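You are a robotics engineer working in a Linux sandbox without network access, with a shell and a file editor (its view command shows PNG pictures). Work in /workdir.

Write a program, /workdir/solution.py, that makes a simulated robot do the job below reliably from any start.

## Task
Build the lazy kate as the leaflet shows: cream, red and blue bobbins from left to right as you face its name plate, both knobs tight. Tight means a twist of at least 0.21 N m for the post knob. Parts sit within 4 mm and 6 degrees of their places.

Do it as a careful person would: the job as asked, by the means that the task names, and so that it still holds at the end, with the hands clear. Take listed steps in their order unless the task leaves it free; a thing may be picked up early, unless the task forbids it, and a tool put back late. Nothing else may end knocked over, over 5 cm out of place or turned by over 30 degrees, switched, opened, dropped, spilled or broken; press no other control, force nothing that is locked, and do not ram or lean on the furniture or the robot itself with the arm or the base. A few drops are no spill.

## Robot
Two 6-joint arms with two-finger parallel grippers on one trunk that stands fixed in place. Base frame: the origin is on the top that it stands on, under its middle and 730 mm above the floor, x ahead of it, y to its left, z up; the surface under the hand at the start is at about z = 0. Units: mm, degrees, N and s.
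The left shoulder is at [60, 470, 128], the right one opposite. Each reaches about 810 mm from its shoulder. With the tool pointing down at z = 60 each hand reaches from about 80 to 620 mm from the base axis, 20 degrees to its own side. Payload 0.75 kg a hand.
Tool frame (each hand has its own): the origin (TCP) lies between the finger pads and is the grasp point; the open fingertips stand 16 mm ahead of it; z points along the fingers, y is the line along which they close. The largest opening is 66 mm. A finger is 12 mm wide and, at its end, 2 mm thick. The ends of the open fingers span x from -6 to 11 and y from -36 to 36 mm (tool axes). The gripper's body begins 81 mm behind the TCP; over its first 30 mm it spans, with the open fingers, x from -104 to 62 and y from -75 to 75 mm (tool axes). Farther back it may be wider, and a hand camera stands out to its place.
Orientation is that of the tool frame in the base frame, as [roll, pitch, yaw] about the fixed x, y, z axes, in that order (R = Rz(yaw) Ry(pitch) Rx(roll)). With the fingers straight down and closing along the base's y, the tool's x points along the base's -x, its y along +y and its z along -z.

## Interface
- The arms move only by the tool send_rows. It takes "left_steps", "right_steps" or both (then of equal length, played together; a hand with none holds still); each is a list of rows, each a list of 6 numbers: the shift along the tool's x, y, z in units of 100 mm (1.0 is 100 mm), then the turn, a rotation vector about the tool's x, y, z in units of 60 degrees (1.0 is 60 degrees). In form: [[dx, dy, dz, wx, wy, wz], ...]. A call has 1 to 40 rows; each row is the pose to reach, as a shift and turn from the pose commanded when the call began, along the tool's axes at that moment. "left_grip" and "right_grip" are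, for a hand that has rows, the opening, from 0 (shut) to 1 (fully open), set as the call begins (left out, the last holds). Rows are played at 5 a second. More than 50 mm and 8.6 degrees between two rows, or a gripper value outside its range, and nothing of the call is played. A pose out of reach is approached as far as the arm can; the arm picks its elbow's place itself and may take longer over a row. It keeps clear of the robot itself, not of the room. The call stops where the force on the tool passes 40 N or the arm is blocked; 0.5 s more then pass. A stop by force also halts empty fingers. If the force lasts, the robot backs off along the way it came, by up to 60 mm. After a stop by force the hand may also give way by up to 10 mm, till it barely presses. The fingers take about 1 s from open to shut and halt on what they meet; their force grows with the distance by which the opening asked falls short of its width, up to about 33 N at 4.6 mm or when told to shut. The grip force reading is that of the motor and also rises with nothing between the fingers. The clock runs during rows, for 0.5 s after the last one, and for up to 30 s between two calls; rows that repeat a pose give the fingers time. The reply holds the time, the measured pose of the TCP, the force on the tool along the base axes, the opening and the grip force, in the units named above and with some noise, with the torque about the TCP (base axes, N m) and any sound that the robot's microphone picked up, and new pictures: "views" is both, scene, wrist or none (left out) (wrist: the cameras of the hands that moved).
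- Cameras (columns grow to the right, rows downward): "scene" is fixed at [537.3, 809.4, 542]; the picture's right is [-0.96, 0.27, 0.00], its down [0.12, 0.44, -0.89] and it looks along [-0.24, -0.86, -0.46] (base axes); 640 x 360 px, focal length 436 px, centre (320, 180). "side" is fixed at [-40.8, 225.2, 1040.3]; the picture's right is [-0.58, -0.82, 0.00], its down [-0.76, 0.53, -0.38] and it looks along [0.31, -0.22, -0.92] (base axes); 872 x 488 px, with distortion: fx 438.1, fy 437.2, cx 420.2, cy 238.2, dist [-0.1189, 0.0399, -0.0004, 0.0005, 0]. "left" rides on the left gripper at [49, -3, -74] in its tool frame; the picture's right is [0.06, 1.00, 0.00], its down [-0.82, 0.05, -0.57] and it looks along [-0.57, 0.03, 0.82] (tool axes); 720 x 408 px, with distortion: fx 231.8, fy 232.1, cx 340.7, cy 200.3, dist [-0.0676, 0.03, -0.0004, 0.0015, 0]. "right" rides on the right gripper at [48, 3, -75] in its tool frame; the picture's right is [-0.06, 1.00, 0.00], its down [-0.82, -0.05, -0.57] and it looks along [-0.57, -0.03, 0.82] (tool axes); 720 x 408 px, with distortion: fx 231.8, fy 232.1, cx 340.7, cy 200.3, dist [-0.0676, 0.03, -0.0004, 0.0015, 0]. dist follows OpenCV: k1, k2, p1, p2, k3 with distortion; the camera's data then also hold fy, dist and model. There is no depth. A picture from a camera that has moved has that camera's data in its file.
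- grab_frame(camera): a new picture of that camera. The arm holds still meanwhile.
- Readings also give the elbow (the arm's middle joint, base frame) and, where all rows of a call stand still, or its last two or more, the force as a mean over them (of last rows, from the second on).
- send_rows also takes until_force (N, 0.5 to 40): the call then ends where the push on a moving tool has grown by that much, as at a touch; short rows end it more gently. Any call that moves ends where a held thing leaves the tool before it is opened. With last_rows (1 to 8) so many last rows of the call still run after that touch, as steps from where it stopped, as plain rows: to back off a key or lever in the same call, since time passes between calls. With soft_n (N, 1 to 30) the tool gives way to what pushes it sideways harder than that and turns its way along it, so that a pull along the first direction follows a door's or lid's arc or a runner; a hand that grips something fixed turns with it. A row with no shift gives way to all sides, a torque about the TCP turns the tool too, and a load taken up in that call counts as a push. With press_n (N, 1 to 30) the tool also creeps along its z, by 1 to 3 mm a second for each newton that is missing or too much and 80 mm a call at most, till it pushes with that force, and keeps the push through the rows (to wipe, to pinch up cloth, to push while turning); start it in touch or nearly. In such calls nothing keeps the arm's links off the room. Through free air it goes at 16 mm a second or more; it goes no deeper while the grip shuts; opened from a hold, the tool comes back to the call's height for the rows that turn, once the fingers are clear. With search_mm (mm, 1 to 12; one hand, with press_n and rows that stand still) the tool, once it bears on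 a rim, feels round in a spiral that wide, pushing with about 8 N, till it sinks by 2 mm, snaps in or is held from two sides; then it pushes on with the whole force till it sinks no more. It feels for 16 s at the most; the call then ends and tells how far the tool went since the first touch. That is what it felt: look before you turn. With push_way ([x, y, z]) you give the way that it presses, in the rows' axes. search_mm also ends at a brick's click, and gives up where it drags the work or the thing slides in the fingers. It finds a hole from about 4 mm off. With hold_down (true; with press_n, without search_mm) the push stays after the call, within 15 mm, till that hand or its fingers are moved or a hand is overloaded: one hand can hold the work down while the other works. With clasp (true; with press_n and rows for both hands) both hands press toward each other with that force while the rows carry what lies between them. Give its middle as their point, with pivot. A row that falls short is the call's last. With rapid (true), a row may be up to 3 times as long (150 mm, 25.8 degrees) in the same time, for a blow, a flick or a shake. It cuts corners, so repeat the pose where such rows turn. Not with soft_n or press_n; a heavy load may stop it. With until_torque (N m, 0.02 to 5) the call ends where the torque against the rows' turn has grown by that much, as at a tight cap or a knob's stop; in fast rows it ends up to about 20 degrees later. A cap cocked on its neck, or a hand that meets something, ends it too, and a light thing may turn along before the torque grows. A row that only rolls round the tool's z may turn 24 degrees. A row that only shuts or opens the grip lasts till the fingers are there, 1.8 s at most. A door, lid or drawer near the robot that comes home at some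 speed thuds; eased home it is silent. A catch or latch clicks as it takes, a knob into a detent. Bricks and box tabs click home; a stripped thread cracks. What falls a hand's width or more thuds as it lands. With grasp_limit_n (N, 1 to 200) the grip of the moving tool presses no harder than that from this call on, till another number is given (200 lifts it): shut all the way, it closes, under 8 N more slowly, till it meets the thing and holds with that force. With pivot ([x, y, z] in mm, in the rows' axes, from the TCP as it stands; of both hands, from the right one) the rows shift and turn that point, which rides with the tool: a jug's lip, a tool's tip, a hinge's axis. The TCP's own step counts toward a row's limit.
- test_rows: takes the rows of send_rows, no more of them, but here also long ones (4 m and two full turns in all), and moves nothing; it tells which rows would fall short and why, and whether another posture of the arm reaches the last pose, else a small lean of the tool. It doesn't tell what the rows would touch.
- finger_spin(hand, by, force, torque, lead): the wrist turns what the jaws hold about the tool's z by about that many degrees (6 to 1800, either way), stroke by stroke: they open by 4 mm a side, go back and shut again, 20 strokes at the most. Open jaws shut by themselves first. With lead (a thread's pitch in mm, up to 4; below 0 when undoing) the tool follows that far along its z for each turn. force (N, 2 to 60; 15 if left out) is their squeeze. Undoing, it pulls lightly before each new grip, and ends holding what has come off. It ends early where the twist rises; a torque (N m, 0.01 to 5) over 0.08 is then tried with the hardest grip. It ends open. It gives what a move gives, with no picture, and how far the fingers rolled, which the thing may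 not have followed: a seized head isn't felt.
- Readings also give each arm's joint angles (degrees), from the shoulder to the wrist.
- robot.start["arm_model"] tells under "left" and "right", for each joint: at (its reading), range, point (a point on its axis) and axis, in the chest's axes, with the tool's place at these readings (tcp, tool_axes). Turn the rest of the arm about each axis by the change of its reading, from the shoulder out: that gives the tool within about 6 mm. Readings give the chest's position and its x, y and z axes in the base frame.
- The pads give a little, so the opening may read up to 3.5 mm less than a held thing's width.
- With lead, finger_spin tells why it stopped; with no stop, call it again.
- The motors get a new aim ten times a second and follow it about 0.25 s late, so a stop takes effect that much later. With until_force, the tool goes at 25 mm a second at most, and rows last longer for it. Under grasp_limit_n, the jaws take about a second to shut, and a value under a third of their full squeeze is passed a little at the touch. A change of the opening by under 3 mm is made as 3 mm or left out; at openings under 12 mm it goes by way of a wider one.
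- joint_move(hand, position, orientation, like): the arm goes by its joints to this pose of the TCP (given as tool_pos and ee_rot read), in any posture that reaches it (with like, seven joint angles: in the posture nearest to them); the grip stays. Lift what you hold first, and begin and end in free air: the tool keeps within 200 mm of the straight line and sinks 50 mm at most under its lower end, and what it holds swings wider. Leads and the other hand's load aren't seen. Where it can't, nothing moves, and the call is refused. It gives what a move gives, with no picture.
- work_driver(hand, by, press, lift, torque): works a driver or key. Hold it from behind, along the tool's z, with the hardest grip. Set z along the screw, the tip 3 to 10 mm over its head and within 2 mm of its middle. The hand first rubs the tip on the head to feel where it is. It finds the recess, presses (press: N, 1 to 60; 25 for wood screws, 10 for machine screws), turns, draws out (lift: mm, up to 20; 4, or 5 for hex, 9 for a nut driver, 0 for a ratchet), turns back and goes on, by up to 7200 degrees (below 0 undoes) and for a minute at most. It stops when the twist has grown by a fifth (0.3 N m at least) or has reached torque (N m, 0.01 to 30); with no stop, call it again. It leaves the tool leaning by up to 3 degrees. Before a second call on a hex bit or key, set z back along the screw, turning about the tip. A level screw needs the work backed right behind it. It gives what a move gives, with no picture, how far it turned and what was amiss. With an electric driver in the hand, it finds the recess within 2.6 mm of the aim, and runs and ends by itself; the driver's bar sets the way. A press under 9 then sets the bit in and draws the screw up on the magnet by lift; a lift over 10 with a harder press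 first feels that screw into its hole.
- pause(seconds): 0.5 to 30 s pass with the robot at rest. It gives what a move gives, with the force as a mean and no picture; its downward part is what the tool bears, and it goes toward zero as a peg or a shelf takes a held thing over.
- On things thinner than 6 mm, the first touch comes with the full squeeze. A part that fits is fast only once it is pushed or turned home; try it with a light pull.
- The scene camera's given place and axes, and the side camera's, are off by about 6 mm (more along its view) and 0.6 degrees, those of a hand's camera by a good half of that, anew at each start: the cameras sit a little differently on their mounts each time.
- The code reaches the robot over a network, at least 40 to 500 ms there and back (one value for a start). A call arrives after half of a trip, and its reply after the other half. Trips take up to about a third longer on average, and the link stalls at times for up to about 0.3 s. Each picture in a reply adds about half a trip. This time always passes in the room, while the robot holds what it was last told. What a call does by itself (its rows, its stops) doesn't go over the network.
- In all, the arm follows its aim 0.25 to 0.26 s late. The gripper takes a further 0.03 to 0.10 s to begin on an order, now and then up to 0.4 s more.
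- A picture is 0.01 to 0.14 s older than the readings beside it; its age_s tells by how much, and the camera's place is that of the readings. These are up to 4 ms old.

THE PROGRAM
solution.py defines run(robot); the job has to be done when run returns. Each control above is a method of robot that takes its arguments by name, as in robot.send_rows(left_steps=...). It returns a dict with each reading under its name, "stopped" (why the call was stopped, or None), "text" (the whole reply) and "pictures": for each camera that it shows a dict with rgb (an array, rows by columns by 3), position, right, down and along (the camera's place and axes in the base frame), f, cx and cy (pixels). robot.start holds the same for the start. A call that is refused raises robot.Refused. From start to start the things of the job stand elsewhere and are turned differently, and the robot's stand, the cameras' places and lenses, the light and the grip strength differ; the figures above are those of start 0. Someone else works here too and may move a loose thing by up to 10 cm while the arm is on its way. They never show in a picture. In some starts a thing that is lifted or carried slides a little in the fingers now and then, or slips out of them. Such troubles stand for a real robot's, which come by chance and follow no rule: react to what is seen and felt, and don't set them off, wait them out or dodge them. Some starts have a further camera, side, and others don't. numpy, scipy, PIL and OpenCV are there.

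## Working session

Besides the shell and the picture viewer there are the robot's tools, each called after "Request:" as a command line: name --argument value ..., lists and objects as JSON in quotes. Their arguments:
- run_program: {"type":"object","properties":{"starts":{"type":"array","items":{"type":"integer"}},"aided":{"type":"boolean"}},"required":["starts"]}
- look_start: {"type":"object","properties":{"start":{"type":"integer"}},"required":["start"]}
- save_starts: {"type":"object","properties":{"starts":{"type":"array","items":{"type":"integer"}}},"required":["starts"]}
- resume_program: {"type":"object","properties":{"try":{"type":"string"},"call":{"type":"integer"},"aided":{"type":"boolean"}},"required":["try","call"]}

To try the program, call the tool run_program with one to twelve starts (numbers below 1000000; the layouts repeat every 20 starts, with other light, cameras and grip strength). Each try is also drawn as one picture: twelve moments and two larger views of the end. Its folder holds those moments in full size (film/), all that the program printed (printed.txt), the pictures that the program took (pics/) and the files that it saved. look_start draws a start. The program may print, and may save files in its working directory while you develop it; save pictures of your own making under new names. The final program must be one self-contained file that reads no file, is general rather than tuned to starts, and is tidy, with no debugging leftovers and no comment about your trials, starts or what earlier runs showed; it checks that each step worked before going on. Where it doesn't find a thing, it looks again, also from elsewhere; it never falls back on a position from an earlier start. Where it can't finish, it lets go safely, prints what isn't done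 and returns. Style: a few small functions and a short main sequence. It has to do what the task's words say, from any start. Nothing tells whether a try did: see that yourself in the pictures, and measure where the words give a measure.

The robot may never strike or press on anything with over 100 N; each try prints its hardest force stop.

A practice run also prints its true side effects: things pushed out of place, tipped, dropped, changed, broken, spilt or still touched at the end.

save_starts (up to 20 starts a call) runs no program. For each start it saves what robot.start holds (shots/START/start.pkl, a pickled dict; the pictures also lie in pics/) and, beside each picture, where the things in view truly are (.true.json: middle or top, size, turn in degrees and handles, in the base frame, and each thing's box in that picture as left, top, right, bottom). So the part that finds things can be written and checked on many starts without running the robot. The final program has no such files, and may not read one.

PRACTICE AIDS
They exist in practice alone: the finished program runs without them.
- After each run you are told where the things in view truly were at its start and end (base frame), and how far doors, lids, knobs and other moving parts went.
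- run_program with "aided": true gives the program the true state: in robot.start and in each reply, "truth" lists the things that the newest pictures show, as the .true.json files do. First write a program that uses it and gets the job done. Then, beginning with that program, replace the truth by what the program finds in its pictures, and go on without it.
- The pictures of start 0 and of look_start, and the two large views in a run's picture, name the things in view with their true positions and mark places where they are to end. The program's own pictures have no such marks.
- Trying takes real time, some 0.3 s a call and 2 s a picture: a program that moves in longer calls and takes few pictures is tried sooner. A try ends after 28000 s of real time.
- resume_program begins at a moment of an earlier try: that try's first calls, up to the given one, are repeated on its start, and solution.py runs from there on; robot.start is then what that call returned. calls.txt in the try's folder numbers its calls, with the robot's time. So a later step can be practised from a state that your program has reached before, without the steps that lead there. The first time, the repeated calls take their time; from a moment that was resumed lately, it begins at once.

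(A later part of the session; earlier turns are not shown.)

```bash
cd /workdir/dev; cat src/40_vision.py src/45_finding.py
```

```text
# ---------------------------------------------------------------- seeing

# Middle and spread of log(R/G), log(B/G) and log(G), measured from the board's green.
COLOURS = {
    'green': ((0, 0, -0.05), (0.06, 0.07, 0.35)), 'table': ((0.22, -0.13, 0.75), (0.07, 0.06, 0.25)),
    'wood': ((0.36, -0.31, 0.35), (0.08, 0.11, 0.5)), 'brown': ((0.47, -0.17, -0.25), (0.08, 0.08, 0.35)),
    'black': ((0.19, 0.03, -0.4), (0.05, 0.08, 0.5)), 'steel': ((0.21, -0.08, 0.05), (0.1, 0.12, 0.55)),
    'cream': ((0.23, -0.09, 0.27), (0.04, 0.05, 0.22)), 'red': ((1.05, -0.3, -0.85), (0.25, 0.25, 0.5)),
    'blue': ((-0.2, 0.4, -0.5), (0.2, 0.17, 0.45)), 'brass': ((0.33, -0.55, 0.2), (0.13, 0.3, 0.6)),
    'shining brown': ((0.36, -0.04, 0.25), (0.04, 0.045, 0.25)), 'shaded brass': ((0.55, -1.1, -0.8), (0.12, 0.35, 0.45))}
BLUR = 2.5      # mm beside a thing in which its colour runs into the ground's
LINEAR = ((np.arange(256) / 255) ** 2.2).astype(np.float32)


def tones(rgb):
    logs = np.log(cv2.GaussianBlur(rgb.astype(np.float32), (0, 0), 0.7) + 4)
    return np.dstack([logs[..., 0] - logs[..., 1], logs[..., 2] - logs[..., 1], logs[..., 1]])


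def board_green(pictures):
    """The tone of the board in one camera: the greenest large cluster of middling brightness."""
    t = np.vstack([tones(picture['rgb'])[:150:3, ::3].reshape(-1, 3) for picture in pictures])
    t = t[(t[:, 0] < 0.1) & (t[:, 1] < 0.1) & (t[:, 2] > 3.8) & (t[:, 2] < 5.2)]
    if len(t) < 200:
        raise Lost('the kit board is not in sight')
    return np.median(t[t[:, 0] < np.percentile(t[:, 0], 10) + 0.06], axis=0)


def likeness(tone, colour):
    shades = [np.float32(COLOURS[name]) for name in COLOURS if name.endswith(colour)]
    return np.max([np.exp(-0.25 * (((tone - middle) / spread) ** 2).sum(-1)) for middle, spread in shades], axis=0)


def sample(image, pixels):
    flat = np.float32(pixels).reshape(-1, 2)
    padded = np.resize(flat, (len(flat) // 256 + 1, 256, 2))
    values = cv2.remap(image, padded, None, cv2.INTER_LINEAR, borderMode=cv2.BORDER_REPLICATE)
    return values.reshape((-1,) + image.shape[2:])[:len(flat)].reshape(pixels.shape[:-1] + image.shape[2:])


class View:
    """A picture of a hand camera with the pose that the camera truly had."""

    SLACK_SPREAD = np.array([0.4] * 3 + [0.06] * 3)

    def __init__(self, arm, q, picture, in_sight, lenience=0.0):
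        """in_sight: the robot's own solids; lenience: how far an edge counts where its colour is wrong."""
        self.arm, self.q, self.opening, self.in_sight, self.lenience = arm, q, arm.opening, in_sight, lenience
        self.rgb = picture['rgb']
        axes = Rotation.from_matrix(np.c_[picture['right'], picture['down'], picture['along']]).as_matrix()
        self.mount = inv(forward(arm.root, q)) @ pose(picture['position'], axes)
        self.focal = np.array([picture['f'], picture.get('fy', picture['f'])])
        self.centre = np.array([picture['cx'], picture['cy']]) - 0.5
        self.dist = np.array(picture.get('dist', np.zeros(5)), float)
        self.light = cv2.GaussianBlur(LINEAR[self.rgb], (0, 0), 0.6)
        self.tone = tones(self.rgb) - arm.green
        self.slack, self.beliefs = np.zeros(6), {}
        self.update()

    def update(self):
        self.tool = nudge(self.arm.tool(self.q), self.slack)
        self.T = self.tool @ self.mount @ pose(self.arm.error[11:14], turn(self.arm.error[14:]))
        self.eye, self.into, self.heading = self.T[:3, 3], inv(self.T), heading_of(self.T[:3, 2])
        self.fingers = [(solid, self.tool @ pose(Y * side * self.opening / 2)) for side in (-1, 1) for solid in FINGERS[side]]

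    def project(self, points):
        local = apply(self.into, points)
        x, y = np.moveaxis(np.clip(local[..., :2] / np.maximum(local[..., 2:], 1e-3), -3, 3), -1, 0)
        k1, k2, p1, p2, k3 = self.dist
        r2 = x * x + y * y
        grow = 1 + r2 * (k1 + r2 * (k2 + r2 * k3))
        bent = x * grow + 2 * p1 * x * y + p2 * (r2 + 2 * x * x), y * grow + p1 * (r2 + 2 * y * y) + 2 * p2 * x * y
        return np.stack(bent, -1) * self.focal + self.centre

    def frames(self, points, border=4):
        pixels = self.project(points)
        inside = (pixels > border).all(-1) & (pixels < np.array(self.rgb.shape[1::-1]) - border).all(-1)
        return inside & (apply(self.into, points)[..., 2] > 10)

    def sees(self, points, things, own_fingers=False, berth=-0.4):
        """Which points are in the picture and hidden by nothing known, with that wide a berth round the things."""
        seen = self.frames(points)
        for placed, slack in ((self.fingers, 0.4 if own_fingers else -1.2), (self.in_sight, -2), (solids_of(things), -berth)):
            seen[seen] = ~hidden(self.eye, points[seen], placed, slack)
        return seen

    def shows(self, colour, points):
        """From 0 to 1: how surely the picture has this colour at these points, and not the board's or the table's."""
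        if colour not in self.beliefs:
            odds = {name: likeness(self.tone, name) ** 2 for name in (colour, 'green', 'table')}
            beliefs = {name: odd / (sum(odds.values()) + 0.03) for name, odd in odds.items()}
            border = np.prod([cv2.dilate(beliefs[name], np.ones((5, 5))) for name in ('green', 'table')], axis=0)
            self.beliefs[colour] = beliefs[colour] * (1 - border)
        return sample(self.beliefs[colour], self.project(points))

    def outline(self, thing, things, own_fingers=False):
        """Indices of the thing's edge rows that show as outlines or holes, a few pixels apart."""
        edges = thing.edges
        toward = apply(inv(thing.T), self.eye) - edges[:, :3]
        toward /= norm(toward, axis=1)[:, None]
        first, second = (toward * edges[:, 6:9]).sum(1), (toward * edges[:, 9:12]).sum(1)
        mouth = (edges[:, 6:9] == edges[:, 9:12]).all(1)
        rows = np.flatnonzero(((first * second < 0) | (mouth & (first > 0.4))) & (thing.colours != ''))
        cells = (self.project(apply(thing.T, edges[rows, :3])) / 3).round() @ [1, 4096]
        rows = rows[np.unique(cells, return_index=True)[1]]
        return rows[self.sees(apply(thing.T, edges[rows, :3]), things, own_fingers)]

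    def match(self, thing, rows, reach):
        """Search across these edges.  Gives points, pixels per mm across, offsets and trust."""
        points = apply(thing.T, thing.edges[rows, :3])
        pixels = self.project(points)
        slopes = np.stack([self.project(points + 0.1 * axis) - pixels for axis in (X, Y, Z)], -1) / 0.1
        along = np.einsum('nij,nj->ni', slopes, thing.edges[rows, 3:6] @ thing.T[:3, :3].T)
        along /= norm(along, axis=1)[:, None] + 1e-9
        across = along[:, ::-1] * [1, -1]
        inward = np.einsum('ni,nij,nj->n', across, slopes, thing.edges[rows, 12:] @ thing.T[:3, :3].T)
        across *= np.where(inward > 0, -1, 1)[:, None]
        steps = np.arange(-reach - 2.5, reach + 2.6, 0.5)
        lines = pixels[:, None] + steps[:, None] * across[:, None]
        light = sum(sample(self.light, lines + k * along[:, None]) for k in (-1, 0, 1)) / 3
        tone, own = sample(self.tone, lines), np.zeros(lines.shape[:2])
        for colour in set(thing.colours[rows]):
            own[thing.colours[rows] == colour] = likeness(tone[thing.colours[rows] == colour], colour)
        step = norm(light[:, 4:] - light[:, :-4], axis=2)[:, 2:-2]
        left, top, right = step[:, :-2], step[:, 1:-1], step[:, 2:]
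        contrast = top / (norm(light[:, 7:-3] + light[:, 3:-7], axis=2) + 0.02)
        inside, outside = np.maximum(own[:, 1:-9], self.lenience), own[:, 9:-1]
        trust = ((top >= left) & (top > right)) * np.minimum(contrast / 0.15, 1) ** 2 * inside * (1 - 0.7 * outside)
        best = (trust * np.exp(-0.5 * (steps[5:-5] / reach) ** 2)).argmax(1)
        pick = np.arange(len(rows)), best
        peak = 0.25 * (left - right)[pick] / np.minimum((left - 2 * top + right)[pick], -1e-9)
        return points, np.einsum('ni,nij->nj', across, slopes), steps[5:-5][best] + np.clip(peak, -0.5, 0.5), trust[pick]


def twist(points, slopes, about):
    """Pixels across each edge per mm and degree of a nudge about a point."""
    return np.c_[slopes, np.cross(points - about, slopes) * RAD]


def error_slopes(view, points, slopes, on_hand):
    """Pixels across each edge per unit of the arm's calibration."""
    arm, axes = view.arm, view.T[:3, :3]
    camera = twist(points, slopes, view.eye)
    joints = [twist(points, slopes, link[:3, 3])[:, 3:] @ (link[:3, :3] @ axis) for link, axis in zip(arm.links(view.q), JOINT_AXES)]
    body = np.c_[np.transpose(joints), twist(points, slopes, arm.root[:3, 3])[:, :5]] * (not on_hand)
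    return -np.c_[body, camera[:, :3] @ axes, camera[:, 3:] @ axes]


def adjust(views, things, spreads, reaches, guides=(), arms=()):
    """Fit poses to the edges in the views.

    spreads maps each thing to be fitted to how far it may be off (a nudge, or a matrix of six nudges);
    guides are fixed things that steady the views; arms are calibrated along; all things may hide edges.
    """
    starts = {thing: thing.T for thing in spreads}
    items = list(spreads) + list(arms) + list(views)
    spread = [np.array(s, float) for s in spreads.values()] + [Arm.ERROR_SPREAD] * len(arms) + [View.SLACK_SPREAD] * len(views)
    ends = np.cumsum([len(s) for s in spread])
    slot = {item: slice(end - len(s), end) for item, s, end in zip(items, spread, ends)}
    stiffness = block_diag(*(np.diag(s ** -2) if s.ndim == 1 else inv(s @ s.T) for s in spread))
    for reach in reaches:
        blocks = []
        for view in views:
            tips = [Thing('finger', [solid], T=T) for solid, T in view.fingers[::2]] if view.arm in arms else []
            for thing in list(spreads) + list(guides) + tips:
                rows = view.outline(thing, things, thing in tips)
                if thing in tips:
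                    rows = rows[thing.edges[rows, 2] > -12]
                if not len(rows):
                    continue
                points, slopes, offsets, trust = view.match(thing, rows, reach)
                A = np.zeros((len(rows), ends[-1]))
                if thing in spreads:
                    A[:, slot[thing]] = twist(points, slopes, thing.T[:3, 3])
                if thing not in tips:
                    A[:, slot[view]] = -twist(points, slopes, view.tool[:3, 3])
                if view.arm in arms:
                    A[:, slot[view.arm]] = error_slopes(view, points, slopes, thing in tips)
                blocks.append((A, offsets, trust))
        if not blocks:
            return
        A, offsets, trust = (np.concatenate(column) for column in zip(*blocks))
        now = np.concatenate([gap(thing.T, starts[thing]) for thing in spreads] + [a.error for a in arms] + [v.slack for v in views])
        change = np.zeros(len(now))
        for width in (0.7, 0.5, 0.35, 0.3):
            weights = trust / (1 + ((offsets - A @ change) / (width * reach)) ** 2) ** 2 * (3 / reach) ** 2
            change = np.linalg.solve((A.T * weights) @ A + stiffness, A.T @ (weights * offsets) - stiffness @ now)
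        for thing in spreads:
            thing.T = nudge(thing.T, change[slot[thing]])
        for arm in arms:
            arm.error = arm.error + change[slot[arm]]
        for view in views:
            view.slack = view.slack + change[slot[view]]
            view.update()


def support(views, thing, things):
    """The share of the thing's outline that the views confirm, and how much outline they show."""
    found = [view.match(thing, rows, 2)[2:] for view in views if len(rows := view.outline(thing, things))]
    if not found:
        return 0.0, 0
    offsets, trust = (np.concatenate(column) for column in zip(*found))
    return float(np.mean(np.exp(-offsets ** 2 / 1.5) * np.minimum(trust / 0.3, 1))), len(offsets)


# The table as a grid, seen from above.
CELL = 4.0
GRID = np.stack(np.meshgrid(np.arange(20, 600, CELL), np.arange(-620, 621, CELL), indexing='ij'), -1)


def colour_map(views, height, things, colour):
    """For each cell at this height, how much the views that see it show the colour."""
    points = np.c_[GRID.reshape(-1, 2), np.full(GRID[..., 0].size, height)]
    total, count = np.zeros(len(points)), np.zeros(len(points))
    for view in views:
        near = np.flatnonzero(norm(points[:, :2] - view.eye[:2], axis=1) < 1.6 * (view.eye[2] - height) + 60)
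        near = near[view.sees(points[near], things, berth=BLUR)]
        total[near] += view.shows(colour, points[near])
        count[near] += 1
    return (total / (count + 0.7)).reshape(GRID.shape[:2])


def best_rectangle(score, half_size, headings):
    """The pose of the rectangle that stands out most from the score on each of its sides."""
    reach = int(norm(np.add(half_size, 24)) / CELL) + 1
    offsets = np.stack(np.mgrid[-reach:reach + 1, -reach:reach + 1], -1) * CELL
    found = []
    for heading in headings:
        local = offsets @ turn(Z * heading)[:2, :2]
        beyond = np.concatenate([local - half_size, -local - half_size], -1)
        around = (beyond.max(-1) > 6) & (beyond.max(-1) < 24)
        masks = [beyond.max(-1) <= 0] + [around & (beyond.argmax(-1) == side) for side in range(4)]
        inside, *sides = (cv2.filter2D(np.float32(score), -1, np.float32(mask / mask.sum())) for mask in masks)
        sums = inside - (np.max(sides, axis=0) + np.mean(sides, axis=0)) / 2
        found.append((sums.max(), heading, tuple(GRID.reshape(-1, 2)[sums.argmax()])))
    _, heading, (x, y) = max(found)
    return pose((x, y, 0), turn(Z * heading))


def on_table(shift, heading):
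    """The spread of a thing that stands flat."""
    return [shift, shift, 1e-3, 1e-3, 1e-3, heading]


def pivoted(T, point, axes, spread):
    """The spread of a thing at T that shifts along these axes and turns about them through a point."""
    nudges = block_diag(axes, axes) * spread
    nudges[:3, 3:] = np.cross(nudges[3:, 3:].T * RAD, T[:3, 3] - point).T
    return nudges


def calibrate(views, arms, board, base):
    """Find the board and the base, and with them the errors of both arms and their cameras."""
    board.T = best_rectangle(colour_map(views, BOARD_TOP, [], 'green'), (165, 440), range(-30, 31, 2))
    base.T = board.T @ BASE_ON_BOARD
    both = [board, base]
    adjust(views, both, {board: on_table(20, 3)}, (45, 35, 25, 18, 12, 8), arms=arms)
    base.T = best_rectangle(colour_map(views, BASE_TOP, [], 'wood'), (55, 155), range(-45, 46, 3))
    adjust(views, both, {board: on_table(20, 3), base: on_table(20, 5)}, (12, 8, 6, 4, 3, 2, 2), arms=arms)
    return min(support(views, thing, both)[0] for thing in both)


# ---------------------------------------------------------------- finding the parts

SURE, CLEAR = 0.45, 0.65    # the support at which a part counts as seen, and as seen beyond doubt


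def nearest_views(views, place, things, count=5):
    clear = [view for view in views if view.sees(place[None], things)[0]]
    return sorted(clear, key=lambda view: norm(view.eye - place))[:count]


def try_pose(views, part, T, others, spread=(10, 10, 3, 10, 10, 15), reaches=(14, 9, 6, 4, 3, 2)):
    """Fit the part from a guess.  Gives how well the views bear it out, and the fitted pose."""
    part.T = T
    adjust(views, others + [part], {part: spread}, reaches)
    share, count = support(views, part, others + [part])
    return share * min(count / 30, 1), part.T


def laid(part, R, place, board, base):
    """The pose of a part that lies turned by R on whatever is at that place."""
    under = [top for thing, top in ((base, BASE_TOP), (board, BOARD_TOP))
             if thing.solids[0].distance(apply(inv(thing.T), (*place[:2], top))) < 1]
    return pose((*place[:2], max(under, default=0) - (part.corners @ R[2]).min()), R)


def level(part):
    """The way of lying flat that is nearest to the part's pose."""
    longest = np.ptp(part.corners, axis=0).argmax()
    ways = [turn(Z * heading) @ R for R in part.rests for heading in range(0, 360, 6)]
    return max(ways, key=lambda R: abs(R[:, longest] @ part.T[:3, longest]))


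def skin_match(views, part, others, shifts=np.zeros((1, 3))):
    """The area in the pictures where the part's skin has its own colour, for each shift of the part; and its whole area."""
    points, normals = apply(part.T, part.skin[:, :3]), part.skin[:, 3:] @ part.T[:3, :3].T
    right, whole = np.zeros(len(shifts)), 1e-12
    for view in views:
        distance = norm(view.eye - points, axis=1)
        facing = ((view.eye - points) * normals).sum(1) / distance
        seen, area = facing > 0.25, facing / distance ** 2
        seen[seen] = view.sees(points[seen], others, berth=BLUR) & ~hidden(view.eye, points[seen], part.placed())
        whole += area[seen].sum()
        for colour in set(part.skin_colours[seen]):
            rows = seen & (part.skin_colours == colour)
            right += view.shows(colour, points[rows] + shifts[:, None]) @ area[rows]
    return right, whole


def colouring(views, part, others):
    """From 0 to 1: how plainly the part has its own colour where the views show it."""
    right, whole = skin_match(views, part, others)
    return min(right[0] / whole / 0.55, 1)


def by_colour(views, part, R, place, others):
    """Shift a part that lies turned by R onto the most of its colour near a place.  Gives the amount and the pose."""
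    size = np.ptp(part.corners, axis=0)
    axes = turn(Z * heading_of(R[:, size.argmax()])) * (max(size.max() / 2.5, part.width), part.width, 0)
    for reach, count in ((0.6, 7), (0.13, 5)):
        part.T = laid(part, R, place, *others[:2])
        steps = np.array(list(itertools.product(*[np.linspace(-reach, reach, count)] * 2, [0])))
        right, whole = skin_match(views, part, others, steps @ axes.T)
        place = place + axes @ steps[np.argmax(right * (1 - 0.05 * norm(steps, axis=1)))]
    return right.max() - 0.4 * whole, laid(part, R, place, *others[:2])


def try_lying(views, part, T, others):
    """Fit a part that lies loose; a fit that floats, sinks into something or has the wrong colour counts for less.

    Gives the fit's worth, the area that it accounts for, and the pose.
    """
    share, T = try_pose(views, part, T, others, (6, 6, 2, 6, 6, 10), (9, 6, 4, 3, 2))
    air = Obstacles(solids_of(others)).clearance(part.placed(), 25)
    flatness = np.abs(T[2, :3]).max() ** 8
    return share * colouring(views, part, others) / (1 + (air / 7) ** 2) * (1 + 0.05 * flatness), skin_match(views, part, others)[0][0], T


def best_pose(views, part, R, place, others):
    """The best fit near a place, among the ways in which the part may lie there."""
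    near = nearest_views(views, place, others)
    flat, *leaning = [by_colour(near, part, R @ turn(lean), place, others) for lean in [0 * X, *part.leans]]
    likeliest = [T for _, T in [flat, *sorted(leaning, key=lambda guess: -guess[0])[:6]]]
    fits = [try_lying(near, part, T, others) for T in [laid(part, R, place, *others[:2]), *likeliest]]
    most = max(area for _, area, _ in fits) + 1e-12
    return max(((worth * area / most, T) for worth, area, T in fits), key=lambda fit: fit[0])


def candidates(views, part, others):
    """Fits of the part to its stands and to the patches of its colour: the clear ones, then the others, best first."""
    for at in STANDS.get(part.name, ()):
        T = others[0].T @ pose(at)
        if all(norm(thing.T[:3, 3] - T[:3, 3]) > 15 for thing in others):
            fit = try_pose(nearest_views(views, T[:3, 3], others), part, T, others, (2, 2, 0.5, 1, 1, 2), (6, 4, 3, 2))
            if fit[0] > SURE:
                yield fit
    doubtful = []
    for R in part.rests:
        corners = part.corners @ R.T
        half_size, height = np.maximum(np.abs(corners[:, :2]).max(0), CELL), -corners[:, 2].min()
        headings = [0] if np.ptp(half_size) < 1 else range(0, 180, 3 if half_size.max() > 60 else 15)
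        for floor, count in ((BOARD_TOP - 1, 6), (BASE_TOP, 2)):
            score = colour_map(views, floor + height + min(height, 5), others, part.colour)
            for _ in range(count):
                T = best_rectangle(score, half_size, headings)
                score[(np.abs((GRID - T[:2, 3]) @ T[:2, :2]) < half_size + 6).all(-1)] = np.median(score)
                fit = best_pose(views, part, T[:3, :3] @ R, T[:3, 3] + Z * (floor + height), others)
                if fit[0] > CLEAR:
                    yield fit
                elif all(norm((fit[1] - T)[:3, 3]) > 10 or fit[0] > worth for worth, T in doubtful):
                    doubtful.append(fit)
    yield from sorted(doubtful, key=lambda fit: -fit[0])
```

```bash
cd /workdir/dev; cat src/50_bench.py src/60_plan.py
```

```text
# ---------------------------------------------------------------- the bench

# Tool poses of the left hand (place, heading, tilt); the right hand's are their mirror images.
PARKED = (230, 400, 290), 0, 0
SURVEY = [((220, 440, 255), 60, -25), ((230, 130, 270), 50, -25), ((240, 110, 250), 90, -20), ((320, 200, 245), -10, 30),
          ((380, 170, 250), -20, -5), ((220, 130, 245), -90, -10), ((430, 390, 245), -100, -25), ((230, 450, 250), -90, 15)]


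def posture(arm, place, heading, tilt):
    return arm.joints(pose(np.multiply(place, (1, arm.outward, 1)), pointing(heading * arm.outward, tilt)))


def strain(q):
    """How awkward a posture is: 0 well inside the joints' ranges."""
    room = np.minimum(q - JOINT_LOW, JOINT_HIGH - q)
    return np.sum(np.maximum(1 - room / [30, 20, 25, 60, 18, 60], 0) ** 2) * 3 + abs(q[3]) / 150 + abs(q[5]) / 400


def ways_out(arm, q):
    """Postures above and behind one."""
    T = arm.tool(q)
    lifted = [arm.joints(shifted(T @ pose(-Z * back), Z * up)) for up in (30, 75, 135, 210) for back in (0, 50)]
    return lifted + [p - [0, lean, 0, 0, 0, 0] for p in (q, lifted[3]) for lean in (12, 25)]


def ways_round(arm, q):
    """Postures all round one, to wriggle out of a tight spot."""
    steps = itertools.product((-45, -25, 0, 25), (-25, 0, 25), (5, 90), [0], [0], (-15, 0, 15))
    return [arm.joints(nudge(arm.tool(q), np.array(step, float))) for step in steps]


def shortest_path(nodes, free):
    """The nodes after the first on the shortest free way to the second, or None."""
    queue, reached = [(0, 0, [0])], set()
    while queue:
        _, length, path = heapq.heappop(queue)
        last = nodes[path[-1]]
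        if path[-1] in reached or (length and not free(nodes[path[-2]], last)):
            continue
        if path[-1] == 1:
            return [nodes[k] for k in path[1:]]
        reached.add(path[-1])
        for k, node in enumerate(nodes):
            further = length + norm(node - last) + 5
            heapq.heappush(queue, (further + norm(nodes[1] - node), further, path + [k]))


class Bench:
    """What is known of the table, and how the arms look and travel over it."""

    def __init__(self, robot):
        self.robot = robot
        self.arms = [Arm(robot, side) for side in ('left', 'right')]
        self.board, self.base, self.easel = make_board(), make_base(), make_easel()
        self.room = make_room([arm.root[:3, 3] for arm in self.arms])
        self.parts, self.views = [], []

    def other(self, arm):
        return self.arms[1 - self.arms.index(arm)]

    def things(self, *without):
        return [self.board, self.base, self.easel, self.room] + [part for part in self.parts if part not in without]

    def seat(self, part, y):
        """Where the part is to end, that far to the left of the base's middle."""
        return self.base.T @ pose((0, y, part.seat))

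    def mates(self, part, y):
        """The fitted rods or posts that the part goes onto."""
        return [each for each in self.parts if each.fitted and each.name == part.onto
                and norm((each.T - self.seat(part, y))[:2, 3]) < part.corners[:, 1].max()]

    def obstacles(self, arm, *without):
        return solids_of(self.things(arm.load, *without)) + self.other(arm).solids()

    def ready_for(self, part):
        """The bench as it will be once the steps before this part's are done."""
        later, loose = copy.copy(self), [each for each in self.parts if not each.fitted]
        later.parts = list(self.parts)
        for name, y in itertools.takewhile(lambda step: step[0] != part.name, STEPS):
            if each := next((each for each in loose if each.name == name), None):
                loose.remove(each)
                later.parts[self.parts.index(each)] = Thing(name, each.solids, T=self.seat(each, y))
        return later

    def look(self, arm, lenience=0.25):
        picture = self.robot.grab_frame(camera=arm.side)['pictures'][arm.side]
        return View(arm, arm.q, picture, self.other(arm).solids() + arm.solids()[-2:], lenience)

    def route(self, arm, goal, opening):
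        """Postures to pass through on a free way to the goal, as far from everything as can be had."""
        obstacles = Obstacles(self.obstacles(arm))

        def room(q):
            load = arm.load.placed(arm.tool(q) @ arm.grip) if arm.load else []
            return obstacles.clearance(arm.solids(q, opening) + load, arm.own_room(q, opening)) if arm.allows(q, -7) else -99

        def roomy(q):
            return room(q) > min(margin, *(r - 1 + 0.15 * norm(arm.tool(q)[:3, 3] - p) for r, p in ends))

        def free(a, b):
            steps = int(max(np.abs(b - a).max() / 4, norm(gap(arm.tool(a), arm.tool(b))[:3]) / min(margin + 2, 12))) + 2
            postures = np.linspace(a, b, steps)
            return all(map(roomy, np.vstack([postures[2::5], postures])))

        ends = [(room(q), arm.tool(q)[:3, 3]) for q in (arm.q, goal)]
        stops = [*ways_out(arm, arm.q), *ways_out(arm, goal), posture(arm, *PARKED), posture(arm, (300, 200, 380), -30, 20)]
        tight = [near for q in (arm.q, goal) if room(q) < 19 for near in ways_round(arm, q)]
        for margin, more in ((19, []), (10, []), (4, []), (4, tight), (1, tight)):
            if path := shortest_path([arm.q, goal, *filter(roomy, stops + more)], free):
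                return path
        raise Trouble('no free way for the %s arm' % arm.side)

    def travel(self, arm, goal, opening=None):
        widest = arm.opening if opening is None else max(opening, arm.opening)
        for stop in self.route(arm, goal, widest):
            if np.abs(stop - arm.q).max() > 2:
                arm.swing(stop, opening)
        if opening is not None and abs(arm.opening - opening) > 3:
            arm.set_opening(opening)

    def park(self, arm):
        self.travel(arm, posture(arm, *PARKED), MAX_OPENING)

    def park_both(self):
        for arm in sorted(self.arms, key=lambda arm: arm.opening, reverse=True):
            self.park(arm)

    def viewpoints(self, arm, place, subject=(), keep_clear=(), unlike=(), slopes=(25, 45, 70), nearest=150):
        """Postures from which the arm's camera sees a place, the best first.

        Nearness counts, and a line of sight across the headings in `unlike`.
        """
        ranked = []
        for reach, slope, heading in itertools.product(nearest + np.array([0, 40, 90, 160, 250]), slopes, range(0, 360, 15)):
            ray, R = pointing(heading, 90 - slope)[:, 2], pointing(heading, 76 - slope)
            q = arm.joints(pose(place - ray * reach - R @ CAMERA, R))
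            if arm.allows(q, 3):
                across = sum(min(abs(np.sin((heading - other) * RAD)), 0.8) for other in unlike)
                ranked.append((reach / 100 + strain(q) - 4 * across, q, place - ray * reach))
        obstacles = Obstacles(self.obstacles(arm) + list(keep_clear))
        points = place + 7 * np.array([X, -X, Y, -Y, Z])
        screens = self.obstacles(arm, *subject)
        for _, q, eye in sorted(ranked, key=lambda entry: entry[0]):
            if not hidden(eye, points, screens).any() and obstacles.clearance(arm.solids(q, MAX_OPENING), arm.own_room(q, MAX_OPENING)) > 18:
                yield q

    def look_at(self, arm, place, lenience=0.0, **how):
        """Bring the camera to see a place; None where it cannot."""
        for q in itertools.islice(self.viewpoints(arm, place, **how), 3):
            try:
                self.travel(arm, q, MAX_OPENING)
            except Trouble:
                continue
            return self.look(arm, lenience)

    def survey(self, aside):
        """Picture the whole table with both hands; `aside` (0, 1 or 2) varies from where."""
        self.views = []
        for arm in self.arms:
            arm.swing(posture(arm, *PARKED), MAX_OPENING)
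        for arm in self.arms:
            shots = []
            for place, heading, tilt in SURVEY:
                arm.swing(posture(arm, place + aside * np.array([12, -25, 0]), heading - aside * 12, tilt))
                shots.append((arm.q, self.robot.grab_frame(camera=arm.side)['pictures'][arm.side]))
            arm.swing(posture(arm, *PARKED))
            arm.green = board_green([picture for _, picture in shots])
            self.views += [View(arm, q, picture, self.other(arm).solids() + arm.solids(q)[-2:]) for q, picture in shots]

    def calibrate(self):
        for aside in range(3):
            self.survey(aside)
            if calibrate(self.views, self.arms, self.board, self.base) > SURE:
                self.easel.T = self.board.T
                return
        raise Lost('the kit board and the base are not where the cameras can make them out')

    def look_round(self, place, subject=(), count=2, unlike=(), **how):
        """Views of a place from different sides."""
        views = []
        self.park_both()
        for arm in sorted(self.arms, key=lambda arm: norm(arm.root[:3, 3] - place)):
            while len(views) < count and (view := self.look_at(arm, place, subject=subject, unlike=[*unlike, *(v.heading for v in views)], **how)):
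                views.append(view)
            self.park(arm)
        return views

    def closer_look(self, part):
        """Check a doubtful find from nearby, and tell how well it holds up."""
        part.views = self.look_round(part.T[:3, 3], [part], slopes=(50, 70), lenience=part.lenience)
        share, part.T = best_pose(part.views, part, level(part), part.T[:3, 3], self.things(part))
        say('closer', part.name, share, part.T[:3, 3], part.T[2, 2])
        return share

    def find(self, part, views):
        """Search the views for a part, and add it to the known things."""
        last, fits = part.T, candidates(views, part, self.things())
        self.parts.append(part)
        for share, part.T in itertools.islice(fits, 4):
            part.views = views
            part.straighten()
            if (share > CLEAR and part.T[2, 2] > 0.7) or (share > 0.15 and self.closer_look(part) > SURE):
                part.straighten()
                say('found', part.name, share, part.T[:3, 3], part.T[2, 2])
                return True
        self.parts.remove(part)
        part.T = last
        return False

    def search(self, part):
        """Look for a part all over the table, from other places than at first."""
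        for aside in (1, 2):
            self.park_both()
            self.survey(aside)
            if self.find(part, self.views):
                return
        raise Lost('a %s is nowhere to be seen' % part.name)

    def find_again(self, part):
        """Look for a part that is no longer where it was: first round about there, then everywhere."""
        self.parts, last = [each for each in self.parts if each is not part], part.T[:3, 3]
        if not self.find(part, self.look_round(np.r_[last[:2], 50], count=3, slopes=(55, 75), nearest=240)):
            self.search(part)
        part.seen_twice = norm(part.T[:3, 3] - last) < 6

    def find_name_plate(self):
        """Turn the base's frame so that its x points away from someone who faces the name plate."""
        ys = np.tile(np.arange(-140, 141, 4), 3)
        face = apply(self.base.T, np.c_[np.full(len(ys), -55.5), ys, np.repeat((23, 29, 35), len(ys) // 3)])
        for view in self.look_round(apply(self.base.T, (-64, 0, 30)), count=1, slopes=(25, 45), unlike=[90]):
            hue, seen = sample(view.tone, view.project(face))[:, :2], view.sees(face, self.things())
            middle, ends = hue[seen & (abs(ys) < 40)], hue[seen & (abs(ys) > 60)]
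            if min(len(middle), len(ends)) > 10:
                say('plate', view.eye, np.median(middle, axis=0) * 100, np.median(ends, axis=0) * 100, len(middle), len(ends))
                if norm(np.median(middle, axis=0) - np.median(ends, axis=0)) < 0.2:
                    self.base.T = self.base.T @ pose(R=turn(Z * 180))
                return
        raise Lost('the side of the base that has the name plate cannot be made out')


# ---------------------------------------------------------------- choosing grasps

HOVER = 25.0    # how far above its mouth a part is first measured
LIFT = 45.0

# The pose of the part while the fingers shut or open, and how wide they stand round it.
Stance = namedtuple('Stance', 'cost T opening')
Plan = namedtuple('Plan', 'cost part arm grasp take leave')


def backed(T, share=1.0):
    """Where the open hand stands before it comes to a tool pose, and after it."""
    return shifted(T @ pose(-Z * 30 * share), Z * 35 * share)


class Site:
    """A place where one arm is to take or leave a part."""

    def __init__(self, bench, arm, part, options, top):
        """options are (cost, pose of the part); top is the height to which the part is lifted there."""
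        self.arm, self.part, self.options, self.top = arm, part, options, top
        placed = bench.obstacles(arm, part)
        middle = min(T[2, 3] for _, T in options)
        low = [apply(T, solid.corners)[:, 2].max() < middle for solid, T in placed]
        self.floors = Obstacles([pair for pair, is_low in zip(placed, low) if is_low])
        self.walls = Obstacles([pair for pair, is_low in zip(placed, low) if not is_low])

    def reachable(self, G):
        """The options that the arm reaches with this grasp, the easiest first."""
        found = []
        for cost, T in self.options:
            if (T @ G)[2, 2] < -0.2 and self.arm.allows(q := self.arm.joints(T @ G), 2):
                found.append((cost + strain(q), T))
        return sorted(found, key=lambda entry: entry[0])

    def room(self, tool, rise, opening):
        """The hand's least clearance on its ways in and out; fingertips may all but touch the floor."""
        least = 12.0
        for T in (tool, backed(tool, 0.4), backed(tool), shifted(tool, Z * rise / 2), shifted(tool, Z * rise)):
            q = self.arm.joints(T)
            solids = self.arm.solids(q, opening)
            if least < 2.5 or not self.arm.allows(q) or self.floors.clearance(solids[0:4:2], 1) < -0.8:
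                return 0.0
            least = min(least, self.arm.own_room(q, opening))
            least = self.floors.clearance([solids[1], *solids[3:]], self.walls.clearance(solids, least))
        return least

    def best(self, G, reachable, bound):
        """The cheapest stance under the bound, or None."""
        best = None
        for cost, T in reachable:
            for extra, opening in ((0, min(self.part.width + 18, MAX_OPENING)), (1, self.part.width + 8)):
                if cost + extra < bound and (room := self.room(T @ G, self.top - T[2, 3], opening)) >= 2.5:
                    total = cost + extra + ((12 - room) / 5) ** 2
                    if total < bound:
                        best, bound = Stance(total, T, opening), total
        return best


def best_plan(bench, part, goals, top, grasps):
    """The best way for either arm to bring the part to one of the goals, given as (cost, pose)."""
    tries, best = [], None
    for arm in bench.arms:
        sites = Site(bench, arm, part, part.as_gripped(), part.T[2, 3] + LIFT), Site(bench, arm, part, goals, top)
        for G, cost in grasps:
            if all(lists := [site.reachable(G) for site in sites]):
                tries.append((cost + lists[0][0][0] + lists[1][0][0], cost, arm, G, sites, lists))
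    for _, cost, arm, G, sites, lists in sorted(tries, key=lambda entry: entry[0]):
        bound = (best.cost if best else 99) - cost
        take = sites[0].best(G, lists[0], bound - lists[1][0][0])
        leave = take and sites[1].best(G, lists[1], bound - take.cost)
        if leave:
            best = Plan(cost + take.cost + leave.cost, part, arm, G, take, leave)
    return best


def seat_goals(part, seat):
    return [(drop / 25, shifted(T, Z * drop)) for T in part.alike(seat) for drop in part.drops]


def fitting_plan(bench, part, seat):
    return best_plan(bench.ready_for(part), part, seat_goals(part, seat), part.entry + HOVER, part.grasps)


def leaving_stance(bench, arm, goals, top):
    """The best of the goals for the part in the hand as it is gripped now, or None."""
    site, G = Site(bench, arm, arm.load, goals, top), inv(arm.grip)
    return site.best(G, site.reachable(G), 99)


def free_spots(bench, part, R):
    """Poses for the part on bare parts of the board, the roomiest and most central first."""
    floors = bench.board.solids[:2] + bench.room.solids[:1]
    obstacles, spots = Obstacles([pair for pair in solids_of(bench.things(part)) if pair[0] not in floors]), []
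    headings = (0,) if R is UPRIGHT else range(0, 360, 45)
    for x, y, heading in itertools.product((-130, -60, 0, 55, 132), range(-360, 361, 60), headings):
        T = bench.board.T @ pose((x, y, BOARD_TOP - (part.corners @ R[2]).min()), turn(Z * heading) @ R)
        if (room := obstacles.clearance(part.placed(T), 35)) > 10:
            spots.append((abs(T[1, 3]) / 20 + norm(T[:2, 3] - part.T[:2, 3]) / 15 - room, T))
    return [T for _, T in sorted(spots, key=lambda spot: spot[0])]


def moving_plan(bench, part, spot):
    return best_plan(bench, part, [(0, T) for T in part.alike(spot)], spot[2, 3] + LIFT, part.grasps + part.spare_grasps)


def staging_plan(bench, part, seat):
    """A way to set the part down where and how it can be gripped better."""
    now, plans = part.T, []
    for R in (*part.rests, ON_SIDE):
        for spot in free_spots(bench, part, R)[:16]:
            if plan := moving_plan(bench, part, spot):
                part.T = spot
                onward = fitting_plan(bench, part, seat)
                if R is not part.rests[0] and not onward:
                    onward = moving_plan(bench, part, laid(part, part.rests[0], spot[:3, 3], bench.board, bench.base))
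                part.T = now
                if onward or (R is ON_SIDE and now[2, 2] < -0.7):
                    plans.append((plan.cost + (onward.cost if onward else 10) + norm((spot - now)[:3, 3]) / 60, plan))
        if plans:
            return min(plans, key=lambda entry: entry[0])[1]


def drawing_plan(bench, rail):
    """A way to draw a rail that lies flat and too near the leaflet toward the robot; its stances are tool poses."""
    beyond = apply(inv(bench.board.T), rail.T[:3, 3])[0] - 120
    across = np.cross(rail.T[:3, 1], Z)
    across *= np.sign(across[0]) / norm(across)
    if beyond < 8 or across[0] < 0.7 or abs(rail.T[2, 0]) > 0.4:
        return None
    edge = max(apply(rail.T, rail.corners * (1, 0, 1)), key=lambda point: point[2] + 0.4 * point @ across)
    for tilt, slide in itertools.product((30, 37, 44, 51), (0, 35, -35)):
        tip = edge + across * 6 - Z * 4 + rail.T[:3, 1] * slide
        start = pose(tip, pointing(heading_of(across), tilt)) @ pose((-9, 0, -16))
        end = shifted(start, -across * (max(beyond, 20) + 2))
        for arm in sorted(bench.arms, key=lambda arm: norm(arm.root[:3, 3] - tip)):
            site = Site(bench, arm, rail, [(0, shifted(rail.T, Z * 3))], 0)
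            if min(site.room(T, 0, MAX_OPENING) for T in (start, end)) > 3:
                return Plan(0, rail, arm, None, Stance(0, start, MAX_OPENING), Stance(0, end, MAX_OPENING))
```

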